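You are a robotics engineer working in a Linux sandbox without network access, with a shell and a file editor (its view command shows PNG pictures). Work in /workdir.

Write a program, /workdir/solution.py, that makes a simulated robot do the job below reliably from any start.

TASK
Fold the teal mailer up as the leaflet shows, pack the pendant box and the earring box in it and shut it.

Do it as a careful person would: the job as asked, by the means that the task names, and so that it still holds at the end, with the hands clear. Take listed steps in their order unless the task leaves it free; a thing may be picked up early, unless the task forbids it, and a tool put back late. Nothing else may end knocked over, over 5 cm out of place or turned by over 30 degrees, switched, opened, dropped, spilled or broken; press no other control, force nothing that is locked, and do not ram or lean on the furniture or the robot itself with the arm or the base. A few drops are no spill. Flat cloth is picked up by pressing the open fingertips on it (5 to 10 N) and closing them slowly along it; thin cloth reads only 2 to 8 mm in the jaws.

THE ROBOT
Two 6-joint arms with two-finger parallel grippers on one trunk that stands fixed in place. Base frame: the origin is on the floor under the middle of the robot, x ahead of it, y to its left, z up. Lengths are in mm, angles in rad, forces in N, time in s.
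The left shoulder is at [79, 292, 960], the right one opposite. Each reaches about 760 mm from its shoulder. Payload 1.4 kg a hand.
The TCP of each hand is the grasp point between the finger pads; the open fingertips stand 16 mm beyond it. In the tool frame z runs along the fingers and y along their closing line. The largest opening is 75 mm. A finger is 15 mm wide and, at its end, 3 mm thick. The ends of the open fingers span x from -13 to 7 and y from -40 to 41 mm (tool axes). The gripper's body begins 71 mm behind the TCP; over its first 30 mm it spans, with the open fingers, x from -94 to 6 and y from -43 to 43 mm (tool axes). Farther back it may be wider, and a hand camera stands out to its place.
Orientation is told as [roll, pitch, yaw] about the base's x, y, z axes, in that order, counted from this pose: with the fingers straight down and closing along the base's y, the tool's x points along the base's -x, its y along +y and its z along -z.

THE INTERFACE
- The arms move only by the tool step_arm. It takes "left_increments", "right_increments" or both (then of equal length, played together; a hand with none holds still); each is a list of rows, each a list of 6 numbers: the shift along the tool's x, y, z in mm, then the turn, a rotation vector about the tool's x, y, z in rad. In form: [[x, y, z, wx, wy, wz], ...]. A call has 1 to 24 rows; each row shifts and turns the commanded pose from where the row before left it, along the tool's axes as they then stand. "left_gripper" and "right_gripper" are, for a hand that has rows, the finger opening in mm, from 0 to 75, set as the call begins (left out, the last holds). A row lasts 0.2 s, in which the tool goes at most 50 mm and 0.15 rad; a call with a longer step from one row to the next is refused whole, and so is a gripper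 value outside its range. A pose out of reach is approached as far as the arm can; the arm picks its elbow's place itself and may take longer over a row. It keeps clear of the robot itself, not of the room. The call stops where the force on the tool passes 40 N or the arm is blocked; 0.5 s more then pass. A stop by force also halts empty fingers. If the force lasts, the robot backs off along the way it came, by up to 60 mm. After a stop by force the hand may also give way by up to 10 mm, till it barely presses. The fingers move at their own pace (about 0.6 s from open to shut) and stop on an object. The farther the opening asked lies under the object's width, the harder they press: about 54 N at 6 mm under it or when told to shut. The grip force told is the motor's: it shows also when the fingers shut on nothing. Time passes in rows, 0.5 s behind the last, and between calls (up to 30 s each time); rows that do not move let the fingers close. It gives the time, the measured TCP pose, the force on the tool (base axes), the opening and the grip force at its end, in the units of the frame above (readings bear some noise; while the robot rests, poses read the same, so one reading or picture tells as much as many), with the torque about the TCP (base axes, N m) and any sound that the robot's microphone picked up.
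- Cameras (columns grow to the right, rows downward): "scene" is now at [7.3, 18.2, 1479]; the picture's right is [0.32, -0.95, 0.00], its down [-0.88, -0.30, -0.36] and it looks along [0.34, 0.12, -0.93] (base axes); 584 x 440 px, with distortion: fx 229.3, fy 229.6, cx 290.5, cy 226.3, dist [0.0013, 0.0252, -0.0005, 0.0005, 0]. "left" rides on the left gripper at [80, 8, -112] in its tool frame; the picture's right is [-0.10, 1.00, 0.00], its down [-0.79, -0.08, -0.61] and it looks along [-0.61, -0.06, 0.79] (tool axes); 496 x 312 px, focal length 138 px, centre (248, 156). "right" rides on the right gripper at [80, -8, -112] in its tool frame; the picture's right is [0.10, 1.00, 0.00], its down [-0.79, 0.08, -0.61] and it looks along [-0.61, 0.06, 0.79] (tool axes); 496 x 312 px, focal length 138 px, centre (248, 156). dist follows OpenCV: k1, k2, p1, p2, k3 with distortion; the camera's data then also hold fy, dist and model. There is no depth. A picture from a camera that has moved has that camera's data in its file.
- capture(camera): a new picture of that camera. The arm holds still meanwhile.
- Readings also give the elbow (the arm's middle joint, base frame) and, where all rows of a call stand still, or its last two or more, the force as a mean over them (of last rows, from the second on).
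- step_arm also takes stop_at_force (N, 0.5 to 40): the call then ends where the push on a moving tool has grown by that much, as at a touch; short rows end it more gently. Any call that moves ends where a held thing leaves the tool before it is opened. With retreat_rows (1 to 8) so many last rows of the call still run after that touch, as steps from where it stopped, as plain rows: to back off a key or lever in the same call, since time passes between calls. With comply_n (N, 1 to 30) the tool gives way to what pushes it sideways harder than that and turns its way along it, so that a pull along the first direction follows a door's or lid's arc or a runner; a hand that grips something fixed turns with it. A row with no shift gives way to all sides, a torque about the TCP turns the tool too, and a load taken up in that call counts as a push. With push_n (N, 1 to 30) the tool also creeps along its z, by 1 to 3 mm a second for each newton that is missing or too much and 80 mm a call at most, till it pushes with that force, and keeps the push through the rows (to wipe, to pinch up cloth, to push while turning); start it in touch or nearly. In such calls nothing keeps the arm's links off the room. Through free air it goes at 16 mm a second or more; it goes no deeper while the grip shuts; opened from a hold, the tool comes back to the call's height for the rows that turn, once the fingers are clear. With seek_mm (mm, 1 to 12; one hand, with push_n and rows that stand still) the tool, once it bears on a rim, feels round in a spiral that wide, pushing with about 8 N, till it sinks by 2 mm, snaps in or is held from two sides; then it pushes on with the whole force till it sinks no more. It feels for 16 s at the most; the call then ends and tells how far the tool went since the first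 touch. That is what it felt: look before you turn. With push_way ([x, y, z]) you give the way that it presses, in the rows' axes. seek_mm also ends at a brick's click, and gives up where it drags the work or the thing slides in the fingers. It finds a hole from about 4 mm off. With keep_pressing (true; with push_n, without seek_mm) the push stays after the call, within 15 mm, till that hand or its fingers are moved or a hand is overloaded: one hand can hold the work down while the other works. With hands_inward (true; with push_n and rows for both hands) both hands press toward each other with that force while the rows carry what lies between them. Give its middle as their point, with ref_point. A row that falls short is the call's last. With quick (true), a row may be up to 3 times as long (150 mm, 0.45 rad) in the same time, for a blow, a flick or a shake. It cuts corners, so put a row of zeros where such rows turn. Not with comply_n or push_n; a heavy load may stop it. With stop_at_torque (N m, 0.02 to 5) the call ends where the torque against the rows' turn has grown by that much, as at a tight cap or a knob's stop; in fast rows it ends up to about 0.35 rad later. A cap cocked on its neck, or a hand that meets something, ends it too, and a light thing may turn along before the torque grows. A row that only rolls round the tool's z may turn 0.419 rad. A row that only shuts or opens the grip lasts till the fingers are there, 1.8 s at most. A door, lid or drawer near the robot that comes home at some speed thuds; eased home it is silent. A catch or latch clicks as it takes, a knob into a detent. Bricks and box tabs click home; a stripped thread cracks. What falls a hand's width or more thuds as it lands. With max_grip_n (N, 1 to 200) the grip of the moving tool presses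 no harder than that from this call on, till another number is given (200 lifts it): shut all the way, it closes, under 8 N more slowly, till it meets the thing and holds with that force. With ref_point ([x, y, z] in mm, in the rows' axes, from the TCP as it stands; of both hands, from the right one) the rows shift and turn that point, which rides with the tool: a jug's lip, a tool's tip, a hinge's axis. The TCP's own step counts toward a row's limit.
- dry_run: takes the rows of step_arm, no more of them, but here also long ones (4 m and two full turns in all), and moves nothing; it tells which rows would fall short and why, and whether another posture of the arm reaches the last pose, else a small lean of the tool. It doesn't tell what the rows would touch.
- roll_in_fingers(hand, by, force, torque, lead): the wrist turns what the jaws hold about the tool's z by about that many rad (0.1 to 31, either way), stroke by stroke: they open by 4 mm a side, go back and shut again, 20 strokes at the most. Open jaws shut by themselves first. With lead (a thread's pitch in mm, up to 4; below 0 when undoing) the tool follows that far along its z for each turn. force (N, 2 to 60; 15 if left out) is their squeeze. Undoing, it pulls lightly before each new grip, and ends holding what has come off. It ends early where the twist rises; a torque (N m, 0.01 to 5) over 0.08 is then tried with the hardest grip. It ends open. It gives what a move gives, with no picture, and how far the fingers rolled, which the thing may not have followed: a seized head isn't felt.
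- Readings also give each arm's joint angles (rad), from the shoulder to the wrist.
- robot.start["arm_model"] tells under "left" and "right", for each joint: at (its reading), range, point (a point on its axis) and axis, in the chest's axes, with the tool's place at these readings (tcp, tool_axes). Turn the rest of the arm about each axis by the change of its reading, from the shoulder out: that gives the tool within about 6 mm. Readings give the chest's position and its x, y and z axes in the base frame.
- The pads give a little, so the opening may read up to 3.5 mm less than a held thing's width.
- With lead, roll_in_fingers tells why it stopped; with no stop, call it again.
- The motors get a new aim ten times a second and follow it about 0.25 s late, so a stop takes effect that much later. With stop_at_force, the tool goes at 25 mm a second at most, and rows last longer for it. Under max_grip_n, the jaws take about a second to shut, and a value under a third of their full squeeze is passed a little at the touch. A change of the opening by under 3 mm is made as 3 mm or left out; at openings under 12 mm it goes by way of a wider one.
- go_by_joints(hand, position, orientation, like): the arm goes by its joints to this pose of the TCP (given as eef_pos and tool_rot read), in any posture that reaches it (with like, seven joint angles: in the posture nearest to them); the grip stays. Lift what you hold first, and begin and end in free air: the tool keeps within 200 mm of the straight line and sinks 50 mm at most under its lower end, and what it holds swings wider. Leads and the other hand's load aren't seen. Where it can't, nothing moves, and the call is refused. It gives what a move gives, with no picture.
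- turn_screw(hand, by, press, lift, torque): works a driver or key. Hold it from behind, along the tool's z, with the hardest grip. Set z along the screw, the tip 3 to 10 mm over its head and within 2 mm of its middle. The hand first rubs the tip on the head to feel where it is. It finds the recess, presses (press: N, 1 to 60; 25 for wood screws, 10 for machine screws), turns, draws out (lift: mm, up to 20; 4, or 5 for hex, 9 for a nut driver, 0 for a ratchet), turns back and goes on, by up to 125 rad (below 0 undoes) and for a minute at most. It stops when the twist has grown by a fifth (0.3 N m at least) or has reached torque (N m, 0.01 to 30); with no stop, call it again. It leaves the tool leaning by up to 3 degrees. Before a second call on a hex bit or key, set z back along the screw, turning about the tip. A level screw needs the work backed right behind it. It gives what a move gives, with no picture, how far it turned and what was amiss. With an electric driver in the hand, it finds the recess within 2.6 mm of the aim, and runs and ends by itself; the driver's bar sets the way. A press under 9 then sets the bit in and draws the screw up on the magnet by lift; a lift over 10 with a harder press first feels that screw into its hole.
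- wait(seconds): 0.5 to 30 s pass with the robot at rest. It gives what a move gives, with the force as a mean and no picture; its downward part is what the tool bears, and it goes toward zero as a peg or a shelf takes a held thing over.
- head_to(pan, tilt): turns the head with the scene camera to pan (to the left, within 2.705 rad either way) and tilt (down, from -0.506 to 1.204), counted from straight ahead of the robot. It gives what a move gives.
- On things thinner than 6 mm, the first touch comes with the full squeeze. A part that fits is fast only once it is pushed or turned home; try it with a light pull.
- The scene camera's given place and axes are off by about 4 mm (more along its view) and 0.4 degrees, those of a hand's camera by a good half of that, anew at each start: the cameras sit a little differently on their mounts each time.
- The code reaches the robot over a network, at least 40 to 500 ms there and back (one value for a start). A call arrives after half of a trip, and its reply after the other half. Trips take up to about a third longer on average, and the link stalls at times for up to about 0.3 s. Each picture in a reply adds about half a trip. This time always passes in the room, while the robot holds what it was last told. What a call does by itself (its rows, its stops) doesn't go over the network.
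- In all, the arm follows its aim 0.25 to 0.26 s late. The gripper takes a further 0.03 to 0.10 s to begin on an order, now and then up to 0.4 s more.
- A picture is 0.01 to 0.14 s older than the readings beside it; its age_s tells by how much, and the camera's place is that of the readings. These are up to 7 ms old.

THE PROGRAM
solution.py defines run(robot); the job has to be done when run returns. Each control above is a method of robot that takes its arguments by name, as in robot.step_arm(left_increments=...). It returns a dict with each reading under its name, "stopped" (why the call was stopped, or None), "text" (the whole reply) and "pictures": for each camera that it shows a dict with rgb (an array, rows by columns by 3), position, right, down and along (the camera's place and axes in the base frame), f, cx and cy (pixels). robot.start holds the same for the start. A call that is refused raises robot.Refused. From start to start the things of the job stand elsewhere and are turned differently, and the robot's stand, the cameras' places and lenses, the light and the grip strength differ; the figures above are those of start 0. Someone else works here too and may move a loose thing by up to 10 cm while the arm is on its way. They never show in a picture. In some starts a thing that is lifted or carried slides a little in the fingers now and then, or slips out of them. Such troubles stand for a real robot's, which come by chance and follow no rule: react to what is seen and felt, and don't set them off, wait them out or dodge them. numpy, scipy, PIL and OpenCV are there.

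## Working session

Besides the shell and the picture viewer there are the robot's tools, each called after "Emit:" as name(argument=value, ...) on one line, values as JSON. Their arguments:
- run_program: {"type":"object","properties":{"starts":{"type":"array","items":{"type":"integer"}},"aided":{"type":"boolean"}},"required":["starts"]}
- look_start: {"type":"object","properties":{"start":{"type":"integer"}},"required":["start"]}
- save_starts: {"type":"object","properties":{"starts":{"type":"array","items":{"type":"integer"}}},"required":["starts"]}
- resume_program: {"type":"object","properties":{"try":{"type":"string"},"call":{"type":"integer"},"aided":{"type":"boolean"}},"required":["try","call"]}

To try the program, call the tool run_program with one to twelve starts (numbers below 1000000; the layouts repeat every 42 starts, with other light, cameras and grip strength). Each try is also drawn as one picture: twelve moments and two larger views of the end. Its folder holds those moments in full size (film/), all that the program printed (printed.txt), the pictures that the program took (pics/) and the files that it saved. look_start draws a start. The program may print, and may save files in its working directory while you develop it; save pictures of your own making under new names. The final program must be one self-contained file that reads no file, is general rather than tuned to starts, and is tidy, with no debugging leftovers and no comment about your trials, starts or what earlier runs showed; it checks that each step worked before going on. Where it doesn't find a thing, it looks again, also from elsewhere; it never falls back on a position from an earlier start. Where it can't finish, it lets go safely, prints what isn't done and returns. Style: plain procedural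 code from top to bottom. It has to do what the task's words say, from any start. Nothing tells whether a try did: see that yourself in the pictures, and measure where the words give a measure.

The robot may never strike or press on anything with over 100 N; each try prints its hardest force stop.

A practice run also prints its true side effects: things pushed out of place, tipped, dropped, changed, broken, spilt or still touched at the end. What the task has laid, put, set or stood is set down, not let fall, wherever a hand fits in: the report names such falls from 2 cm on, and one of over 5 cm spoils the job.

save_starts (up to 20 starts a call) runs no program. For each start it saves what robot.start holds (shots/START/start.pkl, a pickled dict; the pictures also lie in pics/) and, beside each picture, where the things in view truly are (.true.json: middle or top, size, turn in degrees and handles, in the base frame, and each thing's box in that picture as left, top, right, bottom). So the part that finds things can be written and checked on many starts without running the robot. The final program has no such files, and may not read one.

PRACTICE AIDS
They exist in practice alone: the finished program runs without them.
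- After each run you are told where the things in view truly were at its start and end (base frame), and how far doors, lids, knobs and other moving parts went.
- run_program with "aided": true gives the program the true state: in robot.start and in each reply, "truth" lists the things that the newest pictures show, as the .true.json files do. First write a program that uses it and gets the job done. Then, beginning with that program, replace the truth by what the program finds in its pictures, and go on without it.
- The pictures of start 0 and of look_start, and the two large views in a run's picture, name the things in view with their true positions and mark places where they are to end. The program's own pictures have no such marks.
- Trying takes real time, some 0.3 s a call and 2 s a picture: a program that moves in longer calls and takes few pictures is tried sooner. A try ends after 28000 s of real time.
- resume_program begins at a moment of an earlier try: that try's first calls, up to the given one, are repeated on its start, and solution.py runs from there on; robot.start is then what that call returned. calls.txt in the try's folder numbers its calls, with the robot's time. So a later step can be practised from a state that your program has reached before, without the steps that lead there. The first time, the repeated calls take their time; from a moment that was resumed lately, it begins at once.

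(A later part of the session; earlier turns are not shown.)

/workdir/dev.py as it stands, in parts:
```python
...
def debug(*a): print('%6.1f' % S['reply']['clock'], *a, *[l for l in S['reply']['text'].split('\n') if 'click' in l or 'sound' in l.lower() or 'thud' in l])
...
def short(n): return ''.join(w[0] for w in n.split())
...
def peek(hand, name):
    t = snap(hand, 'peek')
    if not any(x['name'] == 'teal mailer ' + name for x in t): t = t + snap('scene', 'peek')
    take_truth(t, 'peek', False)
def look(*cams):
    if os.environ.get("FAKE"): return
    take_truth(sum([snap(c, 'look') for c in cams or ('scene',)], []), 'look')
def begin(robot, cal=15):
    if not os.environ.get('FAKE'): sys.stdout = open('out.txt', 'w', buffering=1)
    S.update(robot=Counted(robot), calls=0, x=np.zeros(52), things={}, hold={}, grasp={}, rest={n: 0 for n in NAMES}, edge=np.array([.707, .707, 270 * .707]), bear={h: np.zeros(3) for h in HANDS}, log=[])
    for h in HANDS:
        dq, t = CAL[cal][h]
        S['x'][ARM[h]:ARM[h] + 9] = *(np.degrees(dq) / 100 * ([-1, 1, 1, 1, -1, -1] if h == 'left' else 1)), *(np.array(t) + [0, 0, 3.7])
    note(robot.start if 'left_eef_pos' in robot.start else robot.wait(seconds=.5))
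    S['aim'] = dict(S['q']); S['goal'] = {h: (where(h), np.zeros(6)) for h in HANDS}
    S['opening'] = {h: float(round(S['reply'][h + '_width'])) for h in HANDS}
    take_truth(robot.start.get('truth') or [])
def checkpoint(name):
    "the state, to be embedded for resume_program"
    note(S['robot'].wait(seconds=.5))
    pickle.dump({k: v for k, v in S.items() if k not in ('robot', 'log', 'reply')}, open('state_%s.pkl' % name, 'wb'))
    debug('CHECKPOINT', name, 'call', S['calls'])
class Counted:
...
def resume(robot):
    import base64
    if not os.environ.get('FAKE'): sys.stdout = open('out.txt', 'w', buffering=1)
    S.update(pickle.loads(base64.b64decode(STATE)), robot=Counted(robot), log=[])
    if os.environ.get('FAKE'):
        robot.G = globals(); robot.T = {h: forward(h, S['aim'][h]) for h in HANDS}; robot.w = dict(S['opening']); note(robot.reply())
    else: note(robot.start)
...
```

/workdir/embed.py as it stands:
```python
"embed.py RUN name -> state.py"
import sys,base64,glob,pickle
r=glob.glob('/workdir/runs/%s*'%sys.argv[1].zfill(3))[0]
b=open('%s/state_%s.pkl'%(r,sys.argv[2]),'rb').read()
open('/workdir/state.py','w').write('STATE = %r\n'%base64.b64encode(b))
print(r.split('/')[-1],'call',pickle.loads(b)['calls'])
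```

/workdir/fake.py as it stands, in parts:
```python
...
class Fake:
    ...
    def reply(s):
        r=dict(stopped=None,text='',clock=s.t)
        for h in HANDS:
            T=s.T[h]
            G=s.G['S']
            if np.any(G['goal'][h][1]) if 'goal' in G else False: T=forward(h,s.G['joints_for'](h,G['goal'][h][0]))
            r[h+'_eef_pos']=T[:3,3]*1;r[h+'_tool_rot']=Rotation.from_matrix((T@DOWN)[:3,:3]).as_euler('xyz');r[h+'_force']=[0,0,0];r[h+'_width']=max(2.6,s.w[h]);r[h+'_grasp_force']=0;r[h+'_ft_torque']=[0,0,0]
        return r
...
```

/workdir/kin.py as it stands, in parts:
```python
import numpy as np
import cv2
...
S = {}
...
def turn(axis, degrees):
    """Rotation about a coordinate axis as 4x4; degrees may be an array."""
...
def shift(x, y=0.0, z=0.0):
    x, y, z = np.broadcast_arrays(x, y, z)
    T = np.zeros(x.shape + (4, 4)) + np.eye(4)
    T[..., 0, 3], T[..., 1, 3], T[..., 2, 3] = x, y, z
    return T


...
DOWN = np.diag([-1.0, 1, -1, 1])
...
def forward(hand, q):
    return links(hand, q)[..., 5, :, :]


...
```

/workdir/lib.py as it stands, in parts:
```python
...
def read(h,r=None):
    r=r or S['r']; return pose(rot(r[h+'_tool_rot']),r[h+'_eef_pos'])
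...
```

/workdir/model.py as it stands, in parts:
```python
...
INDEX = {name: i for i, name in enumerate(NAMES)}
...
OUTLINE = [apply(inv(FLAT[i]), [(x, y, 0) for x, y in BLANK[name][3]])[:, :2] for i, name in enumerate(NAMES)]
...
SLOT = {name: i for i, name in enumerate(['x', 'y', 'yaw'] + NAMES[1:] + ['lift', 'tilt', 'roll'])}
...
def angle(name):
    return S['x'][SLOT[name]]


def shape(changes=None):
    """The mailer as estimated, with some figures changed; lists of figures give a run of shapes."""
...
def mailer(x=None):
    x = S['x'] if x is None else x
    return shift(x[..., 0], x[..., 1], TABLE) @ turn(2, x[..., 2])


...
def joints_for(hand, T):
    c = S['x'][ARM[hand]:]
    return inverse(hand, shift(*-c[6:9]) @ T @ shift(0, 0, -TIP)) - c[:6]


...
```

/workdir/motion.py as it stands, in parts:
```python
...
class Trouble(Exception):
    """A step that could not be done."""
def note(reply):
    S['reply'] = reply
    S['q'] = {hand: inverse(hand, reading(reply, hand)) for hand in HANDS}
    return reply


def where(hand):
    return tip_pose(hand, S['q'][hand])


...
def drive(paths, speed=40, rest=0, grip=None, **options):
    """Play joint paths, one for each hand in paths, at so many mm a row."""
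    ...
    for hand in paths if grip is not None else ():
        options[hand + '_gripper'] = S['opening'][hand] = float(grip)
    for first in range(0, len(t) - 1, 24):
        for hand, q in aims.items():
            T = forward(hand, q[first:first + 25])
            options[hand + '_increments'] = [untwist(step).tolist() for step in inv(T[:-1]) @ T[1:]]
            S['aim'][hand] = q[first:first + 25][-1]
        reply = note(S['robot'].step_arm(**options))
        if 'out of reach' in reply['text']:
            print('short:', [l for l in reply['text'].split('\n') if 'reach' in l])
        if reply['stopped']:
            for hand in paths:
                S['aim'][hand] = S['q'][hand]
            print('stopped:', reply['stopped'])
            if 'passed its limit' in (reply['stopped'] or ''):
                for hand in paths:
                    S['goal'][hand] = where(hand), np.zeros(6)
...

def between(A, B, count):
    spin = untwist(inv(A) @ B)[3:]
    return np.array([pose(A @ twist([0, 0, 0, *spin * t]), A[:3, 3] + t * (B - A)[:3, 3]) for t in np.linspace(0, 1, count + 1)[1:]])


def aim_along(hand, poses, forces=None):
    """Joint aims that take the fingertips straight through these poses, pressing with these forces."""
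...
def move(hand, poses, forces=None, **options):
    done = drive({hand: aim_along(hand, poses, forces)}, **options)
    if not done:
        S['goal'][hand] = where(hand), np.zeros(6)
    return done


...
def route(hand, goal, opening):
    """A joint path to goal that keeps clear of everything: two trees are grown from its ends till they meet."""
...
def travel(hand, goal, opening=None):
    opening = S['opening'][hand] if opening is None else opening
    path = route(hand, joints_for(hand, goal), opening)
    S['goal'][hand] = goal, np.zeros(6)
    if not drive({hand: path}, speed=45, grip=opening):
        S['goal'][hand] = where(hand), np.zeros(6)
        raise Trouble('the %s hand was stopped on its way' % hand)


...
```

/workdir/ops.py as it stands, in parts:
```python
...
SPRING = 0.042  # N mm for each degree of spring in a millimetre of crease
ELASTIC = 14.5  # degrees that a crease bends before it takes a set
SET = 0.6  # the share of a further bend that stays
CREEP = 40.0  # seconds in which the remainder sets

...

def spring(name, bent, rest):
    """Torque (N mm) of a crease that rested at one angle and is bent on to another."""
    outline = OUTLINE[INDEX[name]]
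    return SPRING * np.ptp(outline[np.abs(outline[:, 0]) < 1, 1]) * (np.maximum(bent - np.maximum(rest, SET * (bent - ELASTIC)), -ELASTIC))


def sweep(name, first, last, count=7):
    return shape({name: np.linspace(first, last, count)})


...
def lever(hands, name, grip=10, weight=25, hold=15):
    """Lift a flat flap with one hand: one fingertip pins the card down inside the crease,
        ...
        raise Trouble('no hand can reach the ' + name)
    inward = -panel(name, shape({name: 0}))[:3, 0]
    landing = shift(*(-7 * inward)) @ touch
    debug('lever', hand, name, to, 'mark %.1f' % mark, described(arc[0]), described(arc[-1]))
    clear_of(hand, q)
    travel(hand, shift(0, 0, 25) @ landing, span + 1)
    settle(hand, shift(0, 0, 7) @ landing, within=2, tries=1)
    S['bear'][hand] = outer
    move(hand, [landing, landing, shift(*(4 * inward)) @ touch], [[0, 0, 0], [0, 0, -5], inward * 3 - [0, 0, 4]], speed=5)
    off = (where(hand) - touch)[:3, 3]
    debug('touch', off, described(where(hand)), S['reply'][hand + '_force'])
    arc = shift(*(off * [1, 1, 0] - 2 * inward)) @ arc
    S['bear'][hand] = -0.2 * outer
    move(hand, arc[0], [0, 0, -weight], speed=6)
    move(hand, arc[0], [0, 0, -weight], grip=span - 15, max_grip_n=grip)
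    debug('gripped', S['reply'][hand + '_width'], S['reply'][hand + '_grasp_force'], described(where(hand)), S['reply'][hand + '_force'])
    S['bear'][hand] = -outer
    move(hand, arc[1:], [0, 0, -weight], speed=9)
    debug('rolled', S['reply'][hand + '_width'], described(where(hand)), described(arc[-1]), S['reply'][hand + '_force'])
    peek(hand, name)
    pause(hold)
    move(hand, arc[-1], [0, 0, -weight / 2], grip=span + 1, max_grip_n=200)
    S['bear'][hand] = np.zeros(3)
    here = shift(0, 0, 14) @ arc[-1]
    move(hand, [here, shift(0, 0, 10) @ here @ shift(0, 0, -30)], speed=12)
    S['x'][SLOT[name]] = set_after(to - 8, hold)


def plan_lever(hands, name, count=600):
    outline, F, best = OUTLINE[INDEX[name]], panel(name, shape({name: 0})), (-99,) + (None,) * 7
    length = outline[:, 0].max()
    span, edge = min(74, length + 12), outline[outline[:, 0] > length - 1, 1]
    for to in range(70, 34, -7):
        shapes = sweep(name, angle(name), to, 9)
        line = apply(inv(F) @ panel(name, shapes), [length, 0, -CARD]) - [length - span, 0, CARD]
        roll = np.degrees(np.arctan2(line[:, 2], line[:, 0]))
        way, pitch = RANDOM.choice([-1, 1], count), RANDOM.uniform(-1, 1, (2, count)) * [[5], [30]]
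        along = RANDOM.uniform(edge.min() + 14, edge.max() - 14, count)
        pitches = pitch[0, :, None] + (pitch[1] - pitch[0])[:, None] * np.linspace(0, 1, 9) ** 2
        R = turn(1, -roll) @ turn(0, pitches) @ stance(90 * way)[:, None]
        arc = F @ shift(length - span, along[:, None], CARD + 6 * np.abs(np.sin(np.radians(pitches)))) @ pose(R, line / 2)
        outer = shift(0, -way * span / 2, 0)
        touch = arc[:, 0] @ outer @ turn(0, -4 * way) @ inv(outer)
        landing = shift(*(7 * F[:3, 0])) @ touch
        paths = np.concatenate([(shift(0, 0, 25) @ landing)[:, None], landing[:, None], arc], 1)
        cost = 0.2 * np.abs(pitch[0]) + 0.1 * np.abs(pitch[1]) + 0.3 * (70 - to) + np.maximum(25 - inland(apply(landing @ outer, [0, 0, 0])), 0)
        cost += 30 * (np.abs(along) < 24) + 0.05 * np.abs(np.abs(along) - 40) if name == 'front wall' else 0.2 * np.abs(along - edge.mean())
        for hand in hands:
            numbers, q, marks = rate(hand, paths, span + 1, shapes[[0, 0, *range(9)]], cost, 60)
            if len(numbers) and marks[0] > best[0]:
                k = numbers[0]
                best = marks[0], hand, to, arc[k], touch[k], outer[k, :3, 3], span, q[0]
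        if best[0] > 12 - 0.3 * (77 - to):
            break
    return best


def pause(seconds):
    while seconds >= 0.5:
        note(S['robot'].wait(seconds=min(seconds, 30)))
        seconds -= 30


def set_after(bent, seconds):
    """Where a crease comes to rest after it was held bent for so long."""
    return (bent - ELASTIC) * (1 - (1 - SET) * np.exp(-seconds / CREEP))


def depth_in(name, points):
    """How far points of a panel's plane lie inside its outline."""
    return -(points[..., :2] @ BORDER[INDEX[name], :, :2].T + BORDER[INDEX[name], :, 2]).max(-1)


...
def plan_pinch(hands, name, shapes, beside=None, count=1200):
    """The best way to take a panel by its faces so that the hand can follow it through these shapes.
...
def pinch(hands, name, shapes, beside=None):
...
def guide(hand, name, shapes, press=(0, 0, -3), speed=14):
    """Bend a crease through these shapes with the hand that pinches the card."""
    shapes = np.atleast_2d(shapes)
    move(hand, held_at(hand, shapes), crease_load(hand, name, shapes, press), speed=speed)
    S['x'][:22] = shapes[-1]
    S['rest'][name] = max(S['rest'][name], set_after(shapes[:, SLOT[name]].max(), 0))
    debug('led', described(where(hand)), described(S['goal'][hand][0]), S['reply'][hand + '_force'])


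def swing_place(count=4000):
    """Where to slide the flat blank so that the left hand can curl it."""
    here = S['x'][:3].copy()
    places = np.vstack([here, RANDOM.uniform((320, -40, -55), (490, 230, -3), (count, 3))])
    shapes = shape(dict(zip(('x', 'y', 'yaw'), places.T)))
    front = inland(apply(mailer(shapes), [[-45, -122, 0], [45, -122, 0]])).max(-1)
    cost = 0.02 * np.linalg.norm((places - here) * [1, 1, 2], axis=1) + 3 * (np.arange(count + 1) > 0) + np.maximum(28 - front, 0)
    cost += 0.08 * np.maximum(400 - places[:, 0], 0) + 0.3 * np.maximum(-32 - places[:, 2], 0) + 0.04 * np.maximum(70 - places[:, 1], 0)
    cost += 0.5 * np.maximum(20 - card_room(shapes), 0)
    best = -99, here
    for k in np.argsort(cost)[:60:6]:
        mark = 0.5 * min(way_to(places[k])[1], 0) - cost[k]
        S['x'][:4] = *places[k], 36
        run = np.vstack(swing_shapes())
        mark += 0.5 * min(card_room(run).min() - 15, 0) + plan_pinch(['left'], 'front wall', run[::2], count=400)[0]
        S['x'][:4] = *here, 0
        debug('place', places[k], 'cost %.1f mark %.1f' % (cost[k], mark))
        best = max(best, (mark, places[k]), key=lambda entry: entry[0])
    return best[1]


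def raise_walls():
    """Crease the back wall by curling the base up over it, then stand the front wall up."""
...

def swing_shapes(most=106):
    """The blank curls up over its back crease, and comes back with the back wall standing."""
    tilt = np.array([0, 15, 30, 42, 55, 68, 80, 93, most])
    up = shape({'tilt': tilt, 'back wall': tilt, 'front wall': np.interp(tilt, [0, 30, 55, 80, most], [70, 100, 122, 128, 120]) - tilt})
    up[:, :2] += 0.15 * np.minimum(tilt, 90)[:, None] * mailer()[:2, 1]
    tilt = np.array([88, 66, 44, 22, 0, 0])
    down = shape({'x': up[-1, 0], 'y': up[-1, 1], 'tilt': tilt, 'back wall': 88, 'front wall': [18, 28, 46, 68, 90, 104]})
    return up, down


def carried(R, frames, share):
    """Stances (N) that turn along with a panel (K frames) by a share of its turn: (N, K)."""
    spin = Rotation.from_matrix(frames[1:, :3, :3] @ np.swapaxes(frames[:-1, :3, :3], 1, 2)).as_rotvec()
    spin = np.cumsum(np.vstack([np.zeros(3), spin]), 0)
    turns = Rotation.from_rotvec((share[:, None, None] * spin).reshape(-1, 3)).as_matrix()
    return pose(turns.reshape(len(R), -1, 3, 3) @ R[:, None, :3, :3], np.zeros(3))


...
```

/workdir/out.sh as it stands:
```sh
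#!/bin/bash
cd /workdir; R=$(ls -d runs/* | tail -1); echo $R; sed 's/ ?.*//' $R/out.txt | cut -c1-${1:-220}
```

```bash
cd /workdir && ./out.sh 430 | grep -v place
```

```text
runs/035_start15
   0.0 TRUTH  ([446.0, 45.0, 741.0], -75.0, 0) 
   3.0 test [-112.5   -9.5 -102.1] None ["right hand out of reach, approached as far as the arm can: row 4 (row 4: the arm would meet the robot's body; short by 32.0 mm and 0.0 rad)"]
   4.4 test [33.1  0.5 19.5] None []
   5.3 joints [-1.1 -1.5  0.7] [ 0.1  0.1 -0.1  0.9 -0.3 -0.2]
   6.8 test [185.    8.9   9.4] None ['right hand out of reach, approached as far as the arm can: row 5 (row 5: joint 4 at its end (1 is at the shoulder); short by 13.0 mm and 0.0 rad)']
   9.3 test [-135.5   -7.5  -13.3] None ["right hand out of reach, approached as far as the arm can: row 9 (row 9: the arm would meet the robot's body; short by 16.0 mm and 0.0 rad)"]
  10.4 joints [ 2.6 -0.3 -0.7] [ 0.1 -0.4  0.4 -0.2 -0.3 -0.4]
  10.4 slide [347.7  76.4 -32.6] -9.065040333699558
  23.3 press left mark 14.6 (-68.9 142.3 3.8|y-0 l12>-102) (-69.3 137.8 1.9|y0 l11>-104) [-4.7, 1.6, 6.6]
  29.0 press right mark 14.7 (58.2 -68.3 3.8|y36 l8>35) (62.1 -69.2 3.1|y37 l7>41) [1.0, -0.4, 5.9]
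  34.0 TRUTH look ([363.0, 77.0, 742.0], -45.0, 0) 
  36.9 TRUTH look ([401.0, 70.0, 742.0], -21.0, 0) 
  38.6 TRUTH look ([406.0, 69.0, 742.0], -16.0, 0) 
  48.5 TRUTH look ([408.0, 69.0, 742.0], -15.0, 0) 
  48.5 lever left front wall 70 mark 9.8 (-30.9 -77.0 1.6|y0 l2>-81) (-30.9 -57.1 31.5|y-1 l59>88)
  54.8 touch [ 0.4 -1.1  0.5] (-30.2 -78.1 4.7|y1 l5>-90) [0.7, -6.6, 7.5]
  62.6 gripped 70.6 8.6 (-28.7 -81.1 0.1|y0 l2>-90) [-2.5, 1.6, 23.9]
  65.8 rolled 56.5 (-24.6 -57.6 22.3|y0 l55>90) (-30.3 -60.1 31.5|y-1 l59>88) [-3.6, -4.5, 24.1]
  65.8 TRUTH peek ([413.0, 75.0, 742.0], -15.0, 0) fw 18.0 low 0.8 row 0.5
  84.6 TRUTH look ([413.0, 80.0, 742.0], -15.0, 0) fw 18.0 lbe 0.7
  85.8 CHECKPOINT a call 48
Traceback (most recent call last):
  File "solution.py", line 937, in run
    try: job(robot)
         ~~~^^^^^^^
  File "solution.py", line 963, in job
    raise_walls()
    ~~~~~~~~~~~^^
  File "solution.py", line 817, in raise_walls
    hand = pinch(['left'], name, np.vstack([up, down])[::2])
  File "solution.py", line 749, in pinch
    raise Trouble('no hand can take the ' + name)
<run_path>.Trouble: no hand can take the front wall
```

```bash
cd /workdir
python3 - <<'E'
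s=open('motion.py').read()
a=s.index("        if 'out of reach' in reply['text']:");b=s.index('def between(')
s=s[:a]+'''        short = re.search(r'as far as the arm can: row (\\d+)', reply['text'])
        if reply['stopped'] or short:
            for hand, q in aims.items():
                S['aim'][hand] = S['q'][hand] if reply['stopped'] else q[first + int(short[1]) - 1]
                S['goal'][hand] = where(hand), np.zeros(6)
                S['lost'].add(hand)
            debug('stopped:', reply['stopped'], [l for l in reply['text'].split('\\n') if 'reach' in l])
            raise Trouble('a hand met something' if reply['stopped'] else 'a pose was out of reach')


def recall(hand):
    """After a stop, tell a hand in free air anew where it is."""
    if hand in S['lost']:
        T = forward(hand, S['q'][hand])
        S['aim'][hand], S['goal'][hand] = S['q'][hand], (where(hand), np.zeros(6))
        note(S['robot'].go_by_joints(hand=hand, position=T[:3, 3].tolist(),
                                     orientation=Rotation.from_matrix((T @ DOWN)[:3, :3]).as_euler('xyz').tolist()))
        S['lost'].remove(hand)


'''+s[b:]
s=s.replace('''    done = drive({hand: aim_along(hand, poses, forces)}, **options)
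    if not done:
        S['goal'][hand] = where(hand), np.zeros(6)
    return done
''','''    drive({hand: aim_along(hand, poses, forces)}, **options)
''')
s=s.replace('''    path = route(hand, joints_for(hand, goal), opening)
    S['goal'][hand] = goal, np.zeros(6)
    if not drive({hand: path}, speed=45, grip=opening):
        S['goal'][hand] = where(hand), np.zeros(6)
        raise Trouble('the %s hand was stopped on its way' % hand)
''','''    recall(hand)
    path = route(hand, joints_for(hand, goal), opening)
    S['goal'][hand] = goal, np.zeros(6)
    drive({hand: path}, speed=45, grip=opening)
''')
open('motion.py','w').write(s)
s=open('kin.py').read()
s=s.replace("import numpy as np","import re\n\nimport numpy as np",1)
open('kin.py','w').write(s)
s=open('dev.py').read()
s=s.replace("hold={}, grasp","hold={}, lost=set(), grasp").replace("robot=Counted(robot), log=[])","robot=Counted(robot), log=[]); S.setdefault('lost', set())")
open('dev.py','w').write(s)
s=open('ops.py').read()
s=s.replace('''        roll = np.degrees(np.arctan2(line[:, 2], line[:, 0]))
''','''        roll = np.degrees(np.arctan2(line[:, 2], line[:, 0]) - np.clip(line[0, 2] - 4, 0, 9) / span)
        line = np.linalg.norm(line, axis=1)[:, None] * turn(1, -roll)[:, :3, 0]
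''')
s=s.replace("    for to in range(70, 34, -7):","    for to in range(75, 39, -7):").replace("0.3 * (70 - to)","0.3 * (75 - to)").replace("0.3 * (77 - to)","0.3 * (82 - to)")
s=s.replace('''    move(hand, [landing, landing, shift(*(4 * inward)) @ touch], [[0, 0, 0], [0, 0, -5], inward * 3 - [0, 0, 4]], speed=5)
''','''    forces = np.array([[0, 0, 0], [0, 0, -5], inward * 3 - [0, 0, 4]]) * (angle(name) < 6)
    move(hand, [landing, landing, shift(*(4 * inward)) @ touch], forces, speed=5)
''')
s=s.replace("    S['bear'][hand] = -0.2 * outer\n","    S['bear'][hand] = -outer * (0.2 if angle(name) < 6 else 1)\n")
open('ops.py','w').write(s)
E
cat > x1.py <<'E'
from dev import *
def job(robot):
    resume(robot)
    lever(['left'], 'front wall')
    look('left', 'scene')
    if angle('front wall') < 25: return
    checkpoint('a')
    raise_walls()
    look('left', 'right', 'scene')
    checkpoint('b')
    pause(30)
    look('left', 'right', 'scene')
E
python3 embed.py 35 a; ./mk.sh kin.py model.py motion.py ops.py dev.py state.py x1.py && python3 fake.py 15 | cut -c1-200
```

```text
035_start15 call 48
   0.0 lever left front wall 75 mark 10.3 (-40.4 -76.4 7.1|y0 l7>115) (-40.4 -58.0 30.3|y0 l57>91)
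   4.7 touch [1.1 3.9 0. ] (-40.6 -72.3 9.7|y0 l3>145) [0, 0, 0]
   7.3 gripped 59.0 0 (-40.4 -74.4 7.1|y0 l7>115) [0, 0, 0]
  10.0 rolled 59.0 (-40.4 -56.0 30.3|y0 l57>91) (-40.4 -56.0 30.3|y0 l57>91) [0, 0, 0]
  10.0 TRUTH peek ([446.0, 45.0, 741.0], -75.0, 0)  ?fw,bw,l,tf,llw,rfe,rbe,row,rwt,riw,rlw
  13.4 CHECKPOINT a call 60
  13.4 pinch left front wall mark 6.9 skew 8 opening 28 (44.0 -83.8 25.3|y-13 l53>-133)
  20.6 pinched 2.6 (44.0 -79.3 30.3|y-13 l53>-133) [0, 0, 0]
  20.6 TRUTH peek ([446.0, 45.0, 741.0], -75.0, 0)  ?fw,bw,l,tf,llw,rfe,rbe,row,rwt,riw,rlw
  22.1 led (44.0 -65.2 39.1|y-6 l38>-152) (44.0 -65.2 39.1|y-6 l38>-152) [0, 0, 0]
  24.4 led (44.0 -30.8 92.4|y3 l34>165) (44.0 -30.8 92.4|y3 l34>165) [0, 0, 0]
  24.4 TRUTH peek ([446.0, 45.0, 741.0], -75.0, 0)  ?fw,bw,l,tf,llw,rfe,rbe,row,rwt,riw,rlw
  26.3 led (44.0 13.6 119.8|y10 l44>140) (44.0 13.6 119.8|y10 l44>140) [0, 0, 0]
  26.3 TRUTH peek ([446.0, 45.0, 741.0], -75.0, 0)  ?fw,bw,l,tf,llw,rfe,rbe,row,rwt,riw,rlw
  28.2 led (44.0 58.2 134.5|y11 l48>136) (44.0 58.2 134.5|y11 l48>136) [0, 0, 0]
  28.2 TRUTH peek ([446.0, 45.0, 741.0], -75.0, 0)  ?fw,bw,l,tf,llw,rfe,rbe,row,rwt,riw,rlw
  29.9 led (44.0 99.9 135.1|y9 l43>142) (44.0 99.9 135.1|y9 l43>142) [0, 0, 0]
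  29.9 TRUTH peek ([446.0, 45.0, 741.0], -75.0, 0)  ?fw,bw,l,tf,llw,rfe,rbe,row,rwt,riw,rlw
  29.9 TRUTH peek ([446.0, 45.0, 741.0], -75.0, 0)  ?fw,bw,l,tf,llw,rfe,rbe,row,rwt,riw,rlw
  29.9 TRUTH peek ([446.0, 45.0, 741.0], -75.0, 0)  ?fw,bw,l,tf,llw,rfe,rbe,row,rwt,riw,rlw
  29.9 TRUTH peek ([446.0, 45.0, 741.0], -75.0, 0)  ?fw,bw,l,tf,llw,rfe,rbe,row,rwt,riw,rlw
  32.8 led (44.0 -22.6 113.0|y0 l33>-180) (44.0 -22.6 113.0|y0 l33>-180) [0, 0, 0]
  32.8 TRUTH peek ([446.0, 45.0, 741.0], -75.0, 0)  ?fw,bw,l,tf,llw,rfe,rbe,row,rwt,riw,rlw
  34.7 led (44.0 -51.5 41.5|y0 l33>-180) (44.0 -51.5 41.5|y0 l33>-180) [0, 0, 0]
  34.7 TRUTH peek ([446.0, 45.0, 741.0], -75.0, 0)  ?fw,bw,l,tf,llw,rfe,rbe,row,rwt,riw,rlw
  34.7 CHECKPOINT b call 95
calls 19 cpu 2
```

Emit:
resume_program(try="035_start15", call=48, aided=true)

```text
start 15: the program ran to its end; ended at 270 s after 48 calls; force stops 0; side effects: parcel front is still touched; picture: runs/036_start15/film.png
truly, at the start (base frame, mm): teal mailer middle [446.0, 45.0, 741.0], turned -75.0 degrees; pendant box middle [646.0, -106.0, 762.0], turned -159.0 degrees; teal mailer inside top [450.0, 46.0, 743.0], turned -75.0 degrees; earring box middle [674.0, -192.0, 761.0], turned -159.0 degrees; teal mailer left inner wall middle [398.0, 233.0, 741.0], turned to -0.0 degrees (shut 90.0, open 0.0); mailer leaflet middle [601.0, 436.0, 873.0], turned -47.0 degrees; teal mailer left wall top middle [406.0, 200.0, 741.0], turned to -0.0 degrees (shut 90.0, open 0.0); teal mailer left outer wall middle [415.0, 166.0, 741.0], turned to -0.0 degrees (shut 90.0, open 0.0); teal mailer left front ear middle [339.0, 133.0, 741.0], turned to -0.0 degrees (shut 90.0, open 0.0); teal mailer left back ear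 middle [497.0, 175.0, 741.0], turned to 0.0 degrees (shut 90.0, open 0.0)
truly, at the end (base frame, mm): teal mailer middle [418.0, 106.0, 745.0], turned -16.0 degrees; pendant box middle [646.0, -106.0, 762.0], turned -159.0 degrees; teal mailer inside top [419.0, 110.0, 746.0], turned -16.0 degrees; earring box middle [674.0, -192.0, 761.0], turned -159.0 degrees; teal mailer front wall middle [405.0, 56.0, 778.0], turned to 87.9 degrees (shut 90.0, open 0.0); teal mailer right outer wall middle [538.0, 72.0, 743.0], turned to 1.0 degrees (shut 90.0, open 0.0); teal mailer right wall top middle [572.0, 62.0, 743.0], turned to 0.1 degrees (shut 90.0, open 0.0); teal mailer left front ear middle [296.0, 87.0, 778.0], turned to 0.3 degrees (shut 90.0, open 0.0); teal mailer back wall middle [441.0, 186.0, 743.0], turned to 1.9 degrees (shut 90.0, open 0.0); teal mailer right back ear middle [549.0, 154.0, 742.0], turned to 1.4 degrees (shut 90.0, open 0.0); teal mailer left outer wall middle [298.0, 140.0, 747.0], turned to 0.2 degrees (shut 90.0, open 0.0); teal mailer right inner wall middle [605.0, 53.0, 744.0], turned to -0.0 degrees (shut 90.0, open 0.0); teal mailer left back ear middle [332.0, 215.0, 745.0], turned to 0.6 degrees (shut 90.0, open 0.0); teal mailer left wall top middle [265.0, 150.0, 747.0], turned to 0.0 degrees (shut 90.0, open 0.0); teal mailer lid middle [463.0, 264.0, 743.0], turned to 0.1 degrees (shut 90.0, open 0.0); teal mailer right lid wing middle [564.0, 235.0, 742.0], turned to 1.3 degrees (shut 90.0, open 0.0)
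truly, parts that move: teal mailer left inner wall turns from 90 (shut) to 0 (open) degrees: -0 at the start, -0 to -0 on the way, -0 at the end; teal mailer left wall top turns from 90 (shut) to 0 (open) degrees: -0 at the start, -0 to 0.1 on the way, 0 at the end; teal mailer left outer wall turns from 90 (shut) to 0 (open) degrees: -0 at the start, -0 to 0.9 on the way, 0.2 at the end; teal mailer left front ear turns from 90 (shut) to 0 (open) degrees: -0 at the start, -0 to 0.3 on the way, 0.3 at the end; teal mailer left back ear turns from 90 (shut) to 0 (open) degrees: 0 at the start, -0.1 to 0.7 on the way, 0.6 at the end; teal mailer right front ear turns from 90 (shut) to 0 (open) degrees: -0 at the start, -0 to 0.1 on the way, 0 at the end; teal mailer right inner wall turns from 90 (shut) to 0 (open) degrees: -0 at the start, -0.2 to -0 on the way, -0 at the end; teal mailer right wall top turns from 90 (shut) to 0 (open) degrees: -0 at the start, -0.2 to 0.1 on the way, 0.1 at the end
```

```bash
cd /workdir && ./out.sh
```

```text
runs/036_start15
  85.8 lever left front wall 75 mark 10.3 (-40.4 -76.4 7.1|y0 l7>115) (-40.4 -58.0 30.3|y0 l57>91)
  91.4 touch [-1.5  3.7 -1.4] (-42.9 -73.1 8.2|y1 l3>140) [2.3, -2.6, -1.5]
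  98.5 gripped 73.0 7.8 (-42.7 -74.1 5.3|y0 l6>118) [-1.6, 1.7, 22.4]
 101.1 rolled 59.4 (-40.5 -55.9 23.3|y1 l53>92) (-42.8 -56.9 30.3|y0 l57>91) [-5.2, -6.4, 25.2]
 101.1 TRUTH peek ([415.0, 86.0, 741.0], -15.0, 0) fw 70.0 lbe 0.7 low 0.9 row 0.5
 119.9 TRUTH look ([418.0, 91.0, 742.0], -16.0, 0) fw 39.5 lbe 0.7
 121.2 CHECKPOINT a call 62
 121.2 pinch left front wall mark 7.8 skew 0 opening 32 (44.9 -81.6 26.3|y-16 l58>-129)
 131.3 pinched 2.1 (45.4 -80.9 27.2|y-16 l58>-129) [-1.1, 3.9, -0.5]
 131.3 TRUTH peek ([421.0, 87.0, 743.0], -16.0, 1) fw 38.5 lbe 0.7
 133.0 led (39.6 -62.2 34.5|y-5 l37>-149) (44.9 -64.9 38.2|y-6 l38>-152) [1.4, -2.0, 1.5]
 135.2 led (38.7 -24.4 85.1|y3 l32>168) (44.9 -30.9 91.4|y3 l34>165) [3.2, -1.5, -0.2]
 135.2 TRUTH peek ([418.0, 116.0, 777.0], -15.0, 18) fw 79.3 bw 8.1 l 6.6 lbe 0.7 rbe 0.5 row 0.6
 137.1 led (37.9 20.1 109.9|y11 l41>142) (44.9 13.1 119.0|y10 l44>140) [0.8, -1.2, 0.0]
 137.1 TRUTH peek ([425.0, 147.0, 801.0], -14.0, 25) fw 93.8 bw 9.4 l 8.3 lbe 0.7 rbe 0.5 row 0.6
 139.0 led (41.4 71.6 121.7|y13 l44>141) (44.9 57.6 133.7|y11 l48>136) [-3.8, -1.2, 1.0]
 139.0 TRUTH peek ([443.0, 195.0, 812.0], -13.0, 28) fw 94.8 bw 9.4 l 8.3 lbe 0.7 rbe 0.5 row 0.6
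 140.7 led (36.8 110.0 122.5|y10 l39>145) (44.9 99.4 134.3|y9 l43>142) [-3.9, -1.2, 1.3]
 140.7 TRUTH peek ([451.0, 238.0, 813.0], -15.0, 27) fw 89.3 bw 8.4 l 7.8 lbe 0.7 rbe 0.5 row 0.6
 171.4 TRUTH peek ([450.0, 240.0, 812.0], -14.0, 27) fw 89.4 bw 8.4 l 7.8 lbe 0.6 rbe 0.5 row 0.5
 202.1 TRUTH peek ([450.0, 241.0, 812.0], -14.0, 27) fw 89.4 bw 8.4 l 7.8 lbe 0.6 row 0.5
 232.7 TRUTH peek ([450.0, 242.0, 812.0], -14.0, 27) fw 89.4 bw 8.4 l 7.8 lbe 0.6 row 0.5
 235.8 led (38.9 -20.7 109.8|y-1 l31>179) (44.9 -22.6 112.1|y-0 l32>-180) [-1.5, 1.4, -0.1]
 235.8 TRUTH peek ([426.0, 133.0, 801.0], -17.0, 19) fw 70.3 bw 4.7 l 4.3 lbe 0.6 row 0.5
 237.7 led (37.3 -51.6 39.7|y-0 l31>179) (44.9 -51.5 40.5|y-0 l32>-180) [-0.2, 0.0, 1.6]
 237.7 TRUTH peek ([417.0, 107.0, 746.0], -16.0, 3) fw 87.5 bw 2.1 lbe 0.6 rbe 1.5 row 1.2
 237.7 TRUTH look ([418.0, 107.0, 746.0], -16.0, 3) fw 87.5 bw 2.2 lbe 0.6 rbe 1.4 row 1.0 rlw 1.4
 239.2 CHECKPOINT b call 92
 269.8 TRUTH look ([418.0, 106.0, 745.0], -16.0, 2) fw 87.9 bw 1.9 lbe 0.6 rbe 1.4 row 1.0 rlw 1.3
```

```bash
cd /workdir
python3 - <<'E'
s=open('ops.py').read()
s=s.replace("SET = 0.6  # the share of a further bend that stays\nCREEP = 40.0  # seconds in which the remainder sets","SET = 0.71  # the share of a further bend that stays")
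a=s.index('def spring(');b=s.index('def sweep(')
s=s[:a]+'''def set_after(bent):
    """Where a crease comes to rest after it was held bent so far."""
    return SET * (bent - ELASTIC)


def spring(name, bent, rest):
    """Torque (N mm) of a crease that rested at one angle and is bent on to another."""
    outline = OUTLINE[INDEX[name]]
    return SPRING * np.ptp(outline[np.abs(outline[:, 0]) < 1, 1]) * ELASTIC * np.clip((bent - rest) / (rest / SET + ELASTIC - rest), -1, 1)


'''+s[b:]
a=s.index('def set_after(bent, seconds)');b=s.index('def depth_in(')
s=s[:a]+s[b:]
s=s.replace("set_after(to - 8, hold)","set_after(to - 5)").replace("set_after(shapes[:, SLOT[name]].max(), 0)","set_after(shapes[:, SLOT[name]].max())").replace("hold=15","hold=6")
a=s.index('def swing_shapes(');b=s.index('def swing_place(')
s=s[:a]+'''def propped(tilt, back, lid, wall, ahead):
    """Shapes in which the blank stands on its far end: the base at these tilts, the front crease so far ahead of where it lies now."""
    tilt, back, lid, wall, ahead = np.broadcast_arrays(tilt, back, lid, wall, ahead)
    lift = 63 * np.sin(np.radians(tilt - back)) + 156 * np.sin(np.radians(tilt - back - lid))
    shapes = shape({'tilt': tilt, 'back wall': back, 'lid': lid, 'front wall': wall, 'lift': np.maximum(lift, 0)})
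    shapes[:, :2] += (ahead - 103 * (1 - np.cos(np.radians(tilt))))[:, None] * mailer()[:2, 1]
    return shapes


def swing_shapes(most=136, hand=148, ahead=40):
    """The blank is stood on its far end and let down so that it folds at its back crease; the base swings on over it
    and comes back with the back wall standing."""
    rise = propped([0, 20, 40, 60, 76], [0, 4, 5, 6, 8], [0, 3, 4, 5, 7], [55, 55, 56, 58, 62], ahead * np.array([0, 0.1, 0.3, 0.7, 1]))
    fall = propped(80, [18, 30, 45, 60, 80], [11, 11, 11, 10, 0], hand - 80, ahead)
    tilt = np.array([95, 110, 123, most])
    over = propped(tilt, tilt, 0, hand - tilt, ahead + 25 - 103 * np.cos(np.radians(tilt)))
    tilt = np.array([110, 86, 64, 42, 20, 0])
    back = shape({'x': over[-1, 0], 'y': over[-1, 1], 'tilt': tilt, 'back wall': np.maximum(tilt, 86), 'front wall': [20, 28, 38, 52, 70, 90]})
    return rise, fall, over, back


'''+s[b:]
open('ops.py','w').write(s)
E
cat > tmp/feas3.py <<'E'
import sys,time; sys.path.insert(0,'/workdir')
from ops import *
S.update(x=np.zeros(52),things={},hold={},opening={'left':3,'right':3},edge=np.array([.707,.707,0]))
for yaw in map(float,sys.argv[1:]):
    print('yaw',yaw,' swing L ahead 0/40      ')
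    for x in (340,380,420,460):
        row=''
        for y in (0,60,120,180):
            S['x'][:22]=0;S['x'][:3]=x,y,yaw
            S['x'][3]=38
            row+='   %3.0f/%3.0f'%tuple(plan_pinch(['left'],'front wall',np.vstack(swing_shapes(ahead=a))[[0,2,4,5,7,9,11,13,16,19]],count=400)[0] for a in (0,40))
        print(x,row,flush=True)
E
(time python3 tmp/feas3.py -5 -15 > tmp/f1.txt) 2>&1 | grep real & python3 tmp/feas3.py -25 -40 > tmp/f2.txt; wait; paste tmp/f1.txt tmp/f2.txt
```

```text
real	0m0.860s
yaw -5.0  swing L ahead 0/40      	yaw -25.0  swing L ahead 0/40      Traceback (most recent call last):
  File "/workdir/tmp/feas3.py", line 11, in <module>
    row+='   %3.0f/%3.0f'%tuple(plan_pinch(['left'],'front wall',np.vstack(swing_shapes(ahead=a))[[0,2,4,5,7,9,11,13,16,19]],count=400)[0] for a in (0,40))
                          ~~~~~^^^^^^^^^^^^^^^^^^^^^^^^^^^^^^^^^^^^^^^^^^^^^^^^^^^^^^^^^^^^^^^^^^^^^^^^^^^^^^^^^^^^^^^^^^^^^^^^^^^^^^^^^^^^^^^^^^^^^^^^^^^^
  File "/workdir/tmp/feas3.py", line 11, in <genexpr>
    row+='   %3.0f/%3.0f'%tuple(plan_pinch(['left'],'front wall',np.vstack(swing_shapes(ahead=a))[[0,2,4,5,7,9,11,13,16,19]],count=400)[0] for a in (0,40))
                                                                           ~~~~~~~~~~~~^^^^^^^^^
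TypeError: swing_shapes() got an unexpected keyword argument 'ahead'
```

```bash
cd /workdir && grep -n "^def " ops.py
```

```text
12:def lead(R, direction):
17:def set_after(bent):
22:def spring(name, bent, rest):
28:def sweep(name, first, last, count=7):
32:def home(hand):
36:def let_go(hand):
49:def park(hand):
55:def clear_of(hand, q):
62:def press(hand, spots, force, shapes=None, beside=None):
86:def toward(target, count=5, start=None):
91:def way_to(target, count=150):
103:def slide(target, weight=8):
127:def lever(hands, name, grip=10, weight=25, hold=6):
161:def plan_lever(hands, name, count=600):
191:def pause(seconds):
197:def depth_in(name, points):
202:def grasps(name, count):
214:def plan_pinch(hands, name, shapes, beside=None, count=1200):
238:def pinch(hands, name, shapes, beside=None):
260:def held_at(hand, shapes):
265:def crease_load(hand, name, shapes, press):
275:def guide(hand, name, shapes, press=(0, 0, -3), speed=14):
284:def swing_place(count=4000):
305:def raise_walls():
326:def propped(tilt, back, lid, wall, ahead):
335:def swing_shapes(most=136, hand=148, ahead=40):
347:def swing_place(count=4000):
368:def raise_walls():
389:def swing_shapes(most=106):
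399:def carried(R, frames, share):
407:def touching_paths(name, shapes, spots, R, way=1):
```

```bash
cd /workdir && sed -i -e '389,398d' -e '284,325d' ops.py && grep -c "^def swing_shapes" ops.py
(time python3 tmp/feas3.py -5 -15 > tmp/f1.txt) 2>&1 | grep real & python3 tmp/feas3.py -25 -40 > tmp/f2.txt; wait; paste tmp/f1.txt tmp/f2.txt
```

```text
1
real	0m20.653s
yaw -5.0  swing L ahead 0/40      	yaw -25.0  swing L ahead 0/40      
340    -99/-71     3/  3     5/  5     7/  7	340    -29/-60    -1/-16     3/ -2    -5/-19
380    -99/-99     3/  4     7/  5     9/  9	380      5/  3     6/  5     9/  7     9/  7
420    -78/-15     2/  3     5/  5     7/  9	420      5/  2     9/  9     9/  9     9/  9
460      1/  2     5/  5     9/  7     9/  9	460      5/  4     9/  8     9/  7     9/  5
yaw -15.0  swing L ahead 0/40      	yaw -40.0  swing L ahead 0/40      
340    -31/-44     2/  4     4/  5     3/  6	340    -51/-76   -52/-82   -78/-99   -99/-99
380     -2/ -1     5/  6     6/  7     9/  9	380      2/  2     2/-10     2/ -6    -6/-99
420    -23/-14     3/  5     9/  7     9/  9	420      4/  3     7/  4     4/-23   -11/-99
460      5/  5     7/  7     9/  9     9/  9	460      4/  4     3/  0     1/-25   -99/-99
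```

```bash
cd /workdir && python3 - <<'E'
s=open('ops.py').read()
a=s.index('def raise_walls(');b=s.index('def carried(')
s=s[:a]+'''def raise_walls():
    """Crease the back wall by swinging the base up over it, then stand the front wall up."""
    name = 'front wall'
    rise, fall, over, back = swing_shapes()
    hand = pinch(['left'], name, np.vstack([rise[::2], fall[::2], over[1::2], back[2::3]]))
    forward = mailer()[:3, 1]
    for part in (rise[:3], rise[3:], fall[:1], fall[1:2], fall[2:4]):
        guide(hand, name, part, (0, 0, -0.5))
        peek(hand, 'back wall')
    guide(hand, name, np.vstack([fall[4], over[:1]]), 1.5 * forward - [0, 0, 6], 10)
    peek(hand, 'back wall')
    guide(hand, name, over[1:], 0.5 * forward - np.array([[0, 0, 5], [0, 0, 3], [0, 0, 2]]), 10)
    peek(hand, 'back wall')
    pause(8)
    peek(hand, 'back wall')
    guide(hand, name, back[:3], (0, 0, -1))
    peek(hand, 'back wall')
    guide(hand, name, back[3:], (0, 0, -2))
    peek(hand, 'back wall')


'''+s[b:]
s=s.replace("run[::2], count=400","run[[0, 2, 4, 5, 7, 9, 11, 13, 16, 19]], count=400")
open('ops.py','w').write(s)
E
cat > x1.py <<'E'
from dev import *
def job(robot):
    resume(robot)
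    raise_walls()
    look('left', 'right', 'scene')
    checkpoint('b')
    pause(20)
    look('left', 'right', 'scene')
E
python3 embed.py 36 a; ./mk.sh kin.py model.py motion.py ops.py dev.py state.py x1.py && python3 fake.py 15 | cut -c1-200 | grep -v TRUTH; sed -n '47,50p;60,64p' runs/036_start15/calls.txt; wc -l runs/036_start15/calls.txt
```

```text
036_start15 call 62
   0.0 pinch left front wall mark 8.5 skew 0 opening 32 (43.1 -81.2 26.0|y-15 l57>-128)
   7.6 pinched 2.6 (43.1 -81.2 26.0|y-15 l57>-128) [0, 0, 0]
  11.7 led (43.1 -23.4 222.5|y2 l31>170) (43.1 -23.4 222.5|y2 l31>170) [0, 0, 0]
  14.0 led (43.1 55.2 322.0|y14 l55>129) (43.1 55.2 322.0|y14 l55>129) [0, 0, 0]
  15.1 led (43.1 66.2 300.2|y17 l63>125) (43.1 66.2 300.2|y17 l63>125) [0, 0, 0]
  16.4 led (43.1 66.2 269.8|y17 l63>125) (43.1 66.2 269.8|y17 l63>125) [0, 0, 0]
  18.5 led (43.1 66.2 172.0|y17 l63>125) (43.1 66.2 172.0|y17 l63>125) [0, 0, 0]
  21.4 led (43.1 93.1 124.5|y17 l63>125) (43.1 93.1 124.5|y17 l63>125) [0, 0, 0]
  23.5 led (43.1 158.2 93.4|y17 l63>125) (43.1 158.2 93.4|y17 l63>125) [0, 0, 0]
  26.6 led (43.1 14.3 131.7|y3 l33>161) (43.1 14.3 131.7|y3 l33>161) [0, 0, 0]
  29.1 led (43.1 -51.5 40.0|y-0 l31>-180) (43.1 -51.5 40.0|y-0 l31>-180) [0, 0, 0]
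  29.1 CHECKPOINT b call 99
calls 13 cpu 2
47 84.7 s capture
48 85.8 s wait
49 88.4 s step_arm
50 89.2 s step_arm
60 120.0 s capture
61 120.1 s capture
62 121.2 s wait
63 126.3 s step_arm
64 127.1 s step_arm
96 runs/036_start15/calls.txt
```

Emit:
resume_program(try="036_start15", call=62, aided=true)

```text
start 15: the program ran to its end; ended at 185 s after 35 calls; force stops 0; side effects: parcel front is still touched; picture: runs/037_start15/film.png
truly, at the start (base frame, mm): teal mailer middle [446.0, 45.0, 741.0], turned -75.0 degrees; pendant box middle [646.0, -106.0, 762.0], turned -159.0 degrees; teal mailer inside top [450.0, 46.0, 743.0], turned -75.0 degrees; earring box middle [674.0, -192.0, 761.0], turned -159.0 degrees; teal mailer left inner wall middle [398.0, 233.0, 741.0], turned to -0.0 degrees (shut 90.0, open 0.0); mailer leaflet middle [601.0, 436.0, 873.0], turned -47.0 degrees; teal mailer left wall top middle [406.0, 200.0, 741.0], turned to -0.0 degrees (shut 90.0, open 0.0); teal mailer left outer wall middle [415.0, 166.0, 741.0], turned to -0.0 degrees (shut 90.0, open 0.0); teal mailer left front ear middle [339.0, 133.0, 741.0], turned to -0.0 degrees (shut 90.0, open 0.0); teal mailer left back ear middle [497.0, 175.0, 741.0], turned to 0.0 degrees (shut 90.0, open 0.0)
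truly, at the end (base frame, mm): teal mailer middle [406.0, 59.0, 744.0], turned -16.0 degrees; pendant box middle [646.0, -106.0, 762.0], turned -159.0 degrees; teal mailer inside top [407.0, 62.0, 746.0], turned -16.0 degrees; earring box middle [674.0, -192.0, 761.0], turned -159.0 degrees; teal mailer front wall middle [392.0, 9.0, 776.0], turned to 88.5 degrees (shut 90.0, open 0.0); teal mailer right outer wall middle [526.0, 24.0, 742.0], turned to 1.1 degrees (shut 90.0, open 0.0); teal mailer right wall top middle [559.0, 14.0, 742.0], turned to 0.2 degrees (shut 90.0, open 0.0); teal mailer left front ear middle [284.0, 40.0, 777.0], turned to 0.3 degrees (shut 90.0, open 0.0); teal mailer back wall middle [429.0, 139.0, 743.0], turned to 1.0 degrees (shut 90.0, open 0.0); teal mailer right back ear middle [536.0, 106.0, 742.0], turned to 1.4 degrees (shut 90.0, open 0.0); teal mailer left outer wall middle [285.0, 93.0, 746.0], turned to 0.1 degrees (shut 90.0, open 0.0); teal mailer right inner wall middle [592.0, 5.0, 743.0], turned to 0.0 degrees (shut 90.0, open 0.0); teal mailer left back ear middle [320.0, 168.0, 745.0], turned to 0.6 degrees (shut 90.0, open 0.0); teal mailer left wall top middle [252.0, 103.0, 747.0], turned to 0.0 degrees (shut 90.0, open 0.0); teal mailer lid middle [451.0, 217.0, 743.0], turned to 0.2 degrees (shut 90.0, open 0.0); teal mailer right lid wing middle [552.0, 187.0, 742.0], turned to 1.3 degrees (shut 90.0, open 0.0)
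truly, parts that move: teal mailer left inner wall turns from 90 (shut) to 0 (open) degrees: -0 at the start, -0 to -0 on the way, -0 at the end; teal mailer left wall top turns from 90 (shut) to 0 (open) degrees: -0 at the start, -0 to 0.1 on the way, 0 at the end; teal mailer left outer wall turns from 90 (shut) to 0 (open) degrees: -0 at the start, -0 to 0.9 on the way, 0.1 at the end; teal mailer left front ear turns from 90 (shut) to 0 (open) degrees: -0 at the start, -0 to 0.3 on the way, 0.3 at the end; teal mailer left back ear turns from 90 (shut) to 0 (open) degrees: 0 at the start, 0 to 0.7 on the way, 0.6 at the end; teal mailer front wall turns from 90 (shut) to 0 (open) degrees: 18 at the start, 17.7 to 120.7 on the way, 88.5 at the end; teal mailer back wall turns from 90 (shut) to 0 (open) degrees: 0 at the start, 0 to 12.2 on the way, 1 at the end; teal mailer right front ear turns from 90 (shut) to 0 (open) degrees: 0.1 at the start, 0.1 to 0.1 on the way, 0.1 at the end
```

```bash
cd /workdir && ./out.sh
```

```text
runs/037_start15
 121.2 pinch left front wall mark 8.5 skew 0 opening 32 (43.1 -81.2 26.0|y-15 l57>-128)
 132.7 pinched 2.2 (42.1 -78.5 25.5|y-15 l57>-127) [2.1, -3.1, 0.3]
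 132.7 TRUTH peek ([418.0, 91.0, 741.0], -16.0, 0) fw 38.2 lbe 0.7
 136.8 led (45.3 -20.7 220.4|y2 l31>173) (43.1 -23.4 222.5|y2 l31>170) [0.0, 0.3, -0.9]
 136.8 TRUTH peek ([420.0, 92.0, 893.0], -16.0, 39) fw 55.4 bw 3.8 lbe 0.7
 139.1 led (43.2 60.1 314.5|y14 l52>131) (43.1 55.2 322.0|y14 l55>129) [2.4, -0.1, 1.1]
 139.1 TRUTH peek ([421.0, 103.0, 984.0], -15.0, 71) fw 64.4 bw 5.3 l 4.1 lbe 0.7
 140.2 led (39.1 64.2 300.8|y17 l63>124) (43.1 66.2 300.2|y17 l63>125) [0.9, -0.9, 3.4]
 140.2 TRUTH peek ([414.0, 92.0, 974.0], -17.0, 77) fw 71.2 bw 11.3 l 10.8 lbe 0.7
 141.5 led (39.5 62.5 274.8|y17 l64>124) (43.1 66.2 269.8|y17 l63>125) [-0.6, -1.1, 2.9]
 141.5 TRUTH peek ([416.0, 97.0, 950.0], -16.0, 69) fw 79.6 bw 12.2 l 11.4 lbe 0.7
 143.5 led (40.1 64.7 174.7|y18 l63>125) (43.1 66.2 172.0|y17 l63>125) [-0.4, 0.5, 1.5]
 143.5 TRUTH peek ([423.0, 119.0, 864.0], -16.0, 42) fw 106.0 bw 10.5 l 9.1 lbe 0.7
 146.4 led (47.9 106.7 107.1|y19 l57>130) (43.1 93.1 124.5|y17 l63>125) [-3.7, -2.0, 1.8]
 146.4 TRUTH peek ([444.0, 171.0, 805.0], -13.0, 27) fw 114.4 bw 9.5 l 8.8 lbe 0.7
 148.5 led (45.3 164.2 85.9|y17 l60>127) (43.1 158.2 93.4|y17 l63>125) [-4.0, -2.5, 1.7]
 148.5 TRUTH peek ([460.0, 228.0, 788.0], -15.0, 24) fw 120.7 bw 9.5 l 8.8 lbe 0.7
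 157.2 TRUTH peek ([460.0, 228.0, 788.0], -15.0, 24) fw 120.7 bw 9.5 l 8.8 lbe 0.6
 160.3 led (41.9 12.4 132.9|y2 l33>159) (43.1 14.3 131.7|y3 l33>161) [-2.5, 0.5, -0.9]
 160.3 TRUTH peek ([422.0, 106.0, 821.0], -17.0, 22) fw 79.8 bw 3.3 l 3.3 lbe 0.6
 162.7 led (37.6 -50.0 39.4|y-0 l29>180) (43.1 -51.5 40.0|y-0 l31>-180) [-0.4, -0.2, 1.1]
 162.7 TRUTH peek ([405.0, 60.0, 745.0], -16.0, 2) fw 88.2 bw 1.2 lbe 0.6 rbe 1.5 row 1.3
 162.7 TRUTH look ([405.0, 59.0, 745.0], -16.0, 2) fw 88.2 bw 1.2 lbe 0.6 rbe 1.4 row 1.0 rlw 1.4
 164.2 CHECKPOINT b call 93
 184.8 TRUTH look ([406.0, 59.0, 744.0], -16.0, 1) fw 88.5 bw 1.0 lbe 0.6 rbe 1.4 row 1.1 rlw 1.3
```

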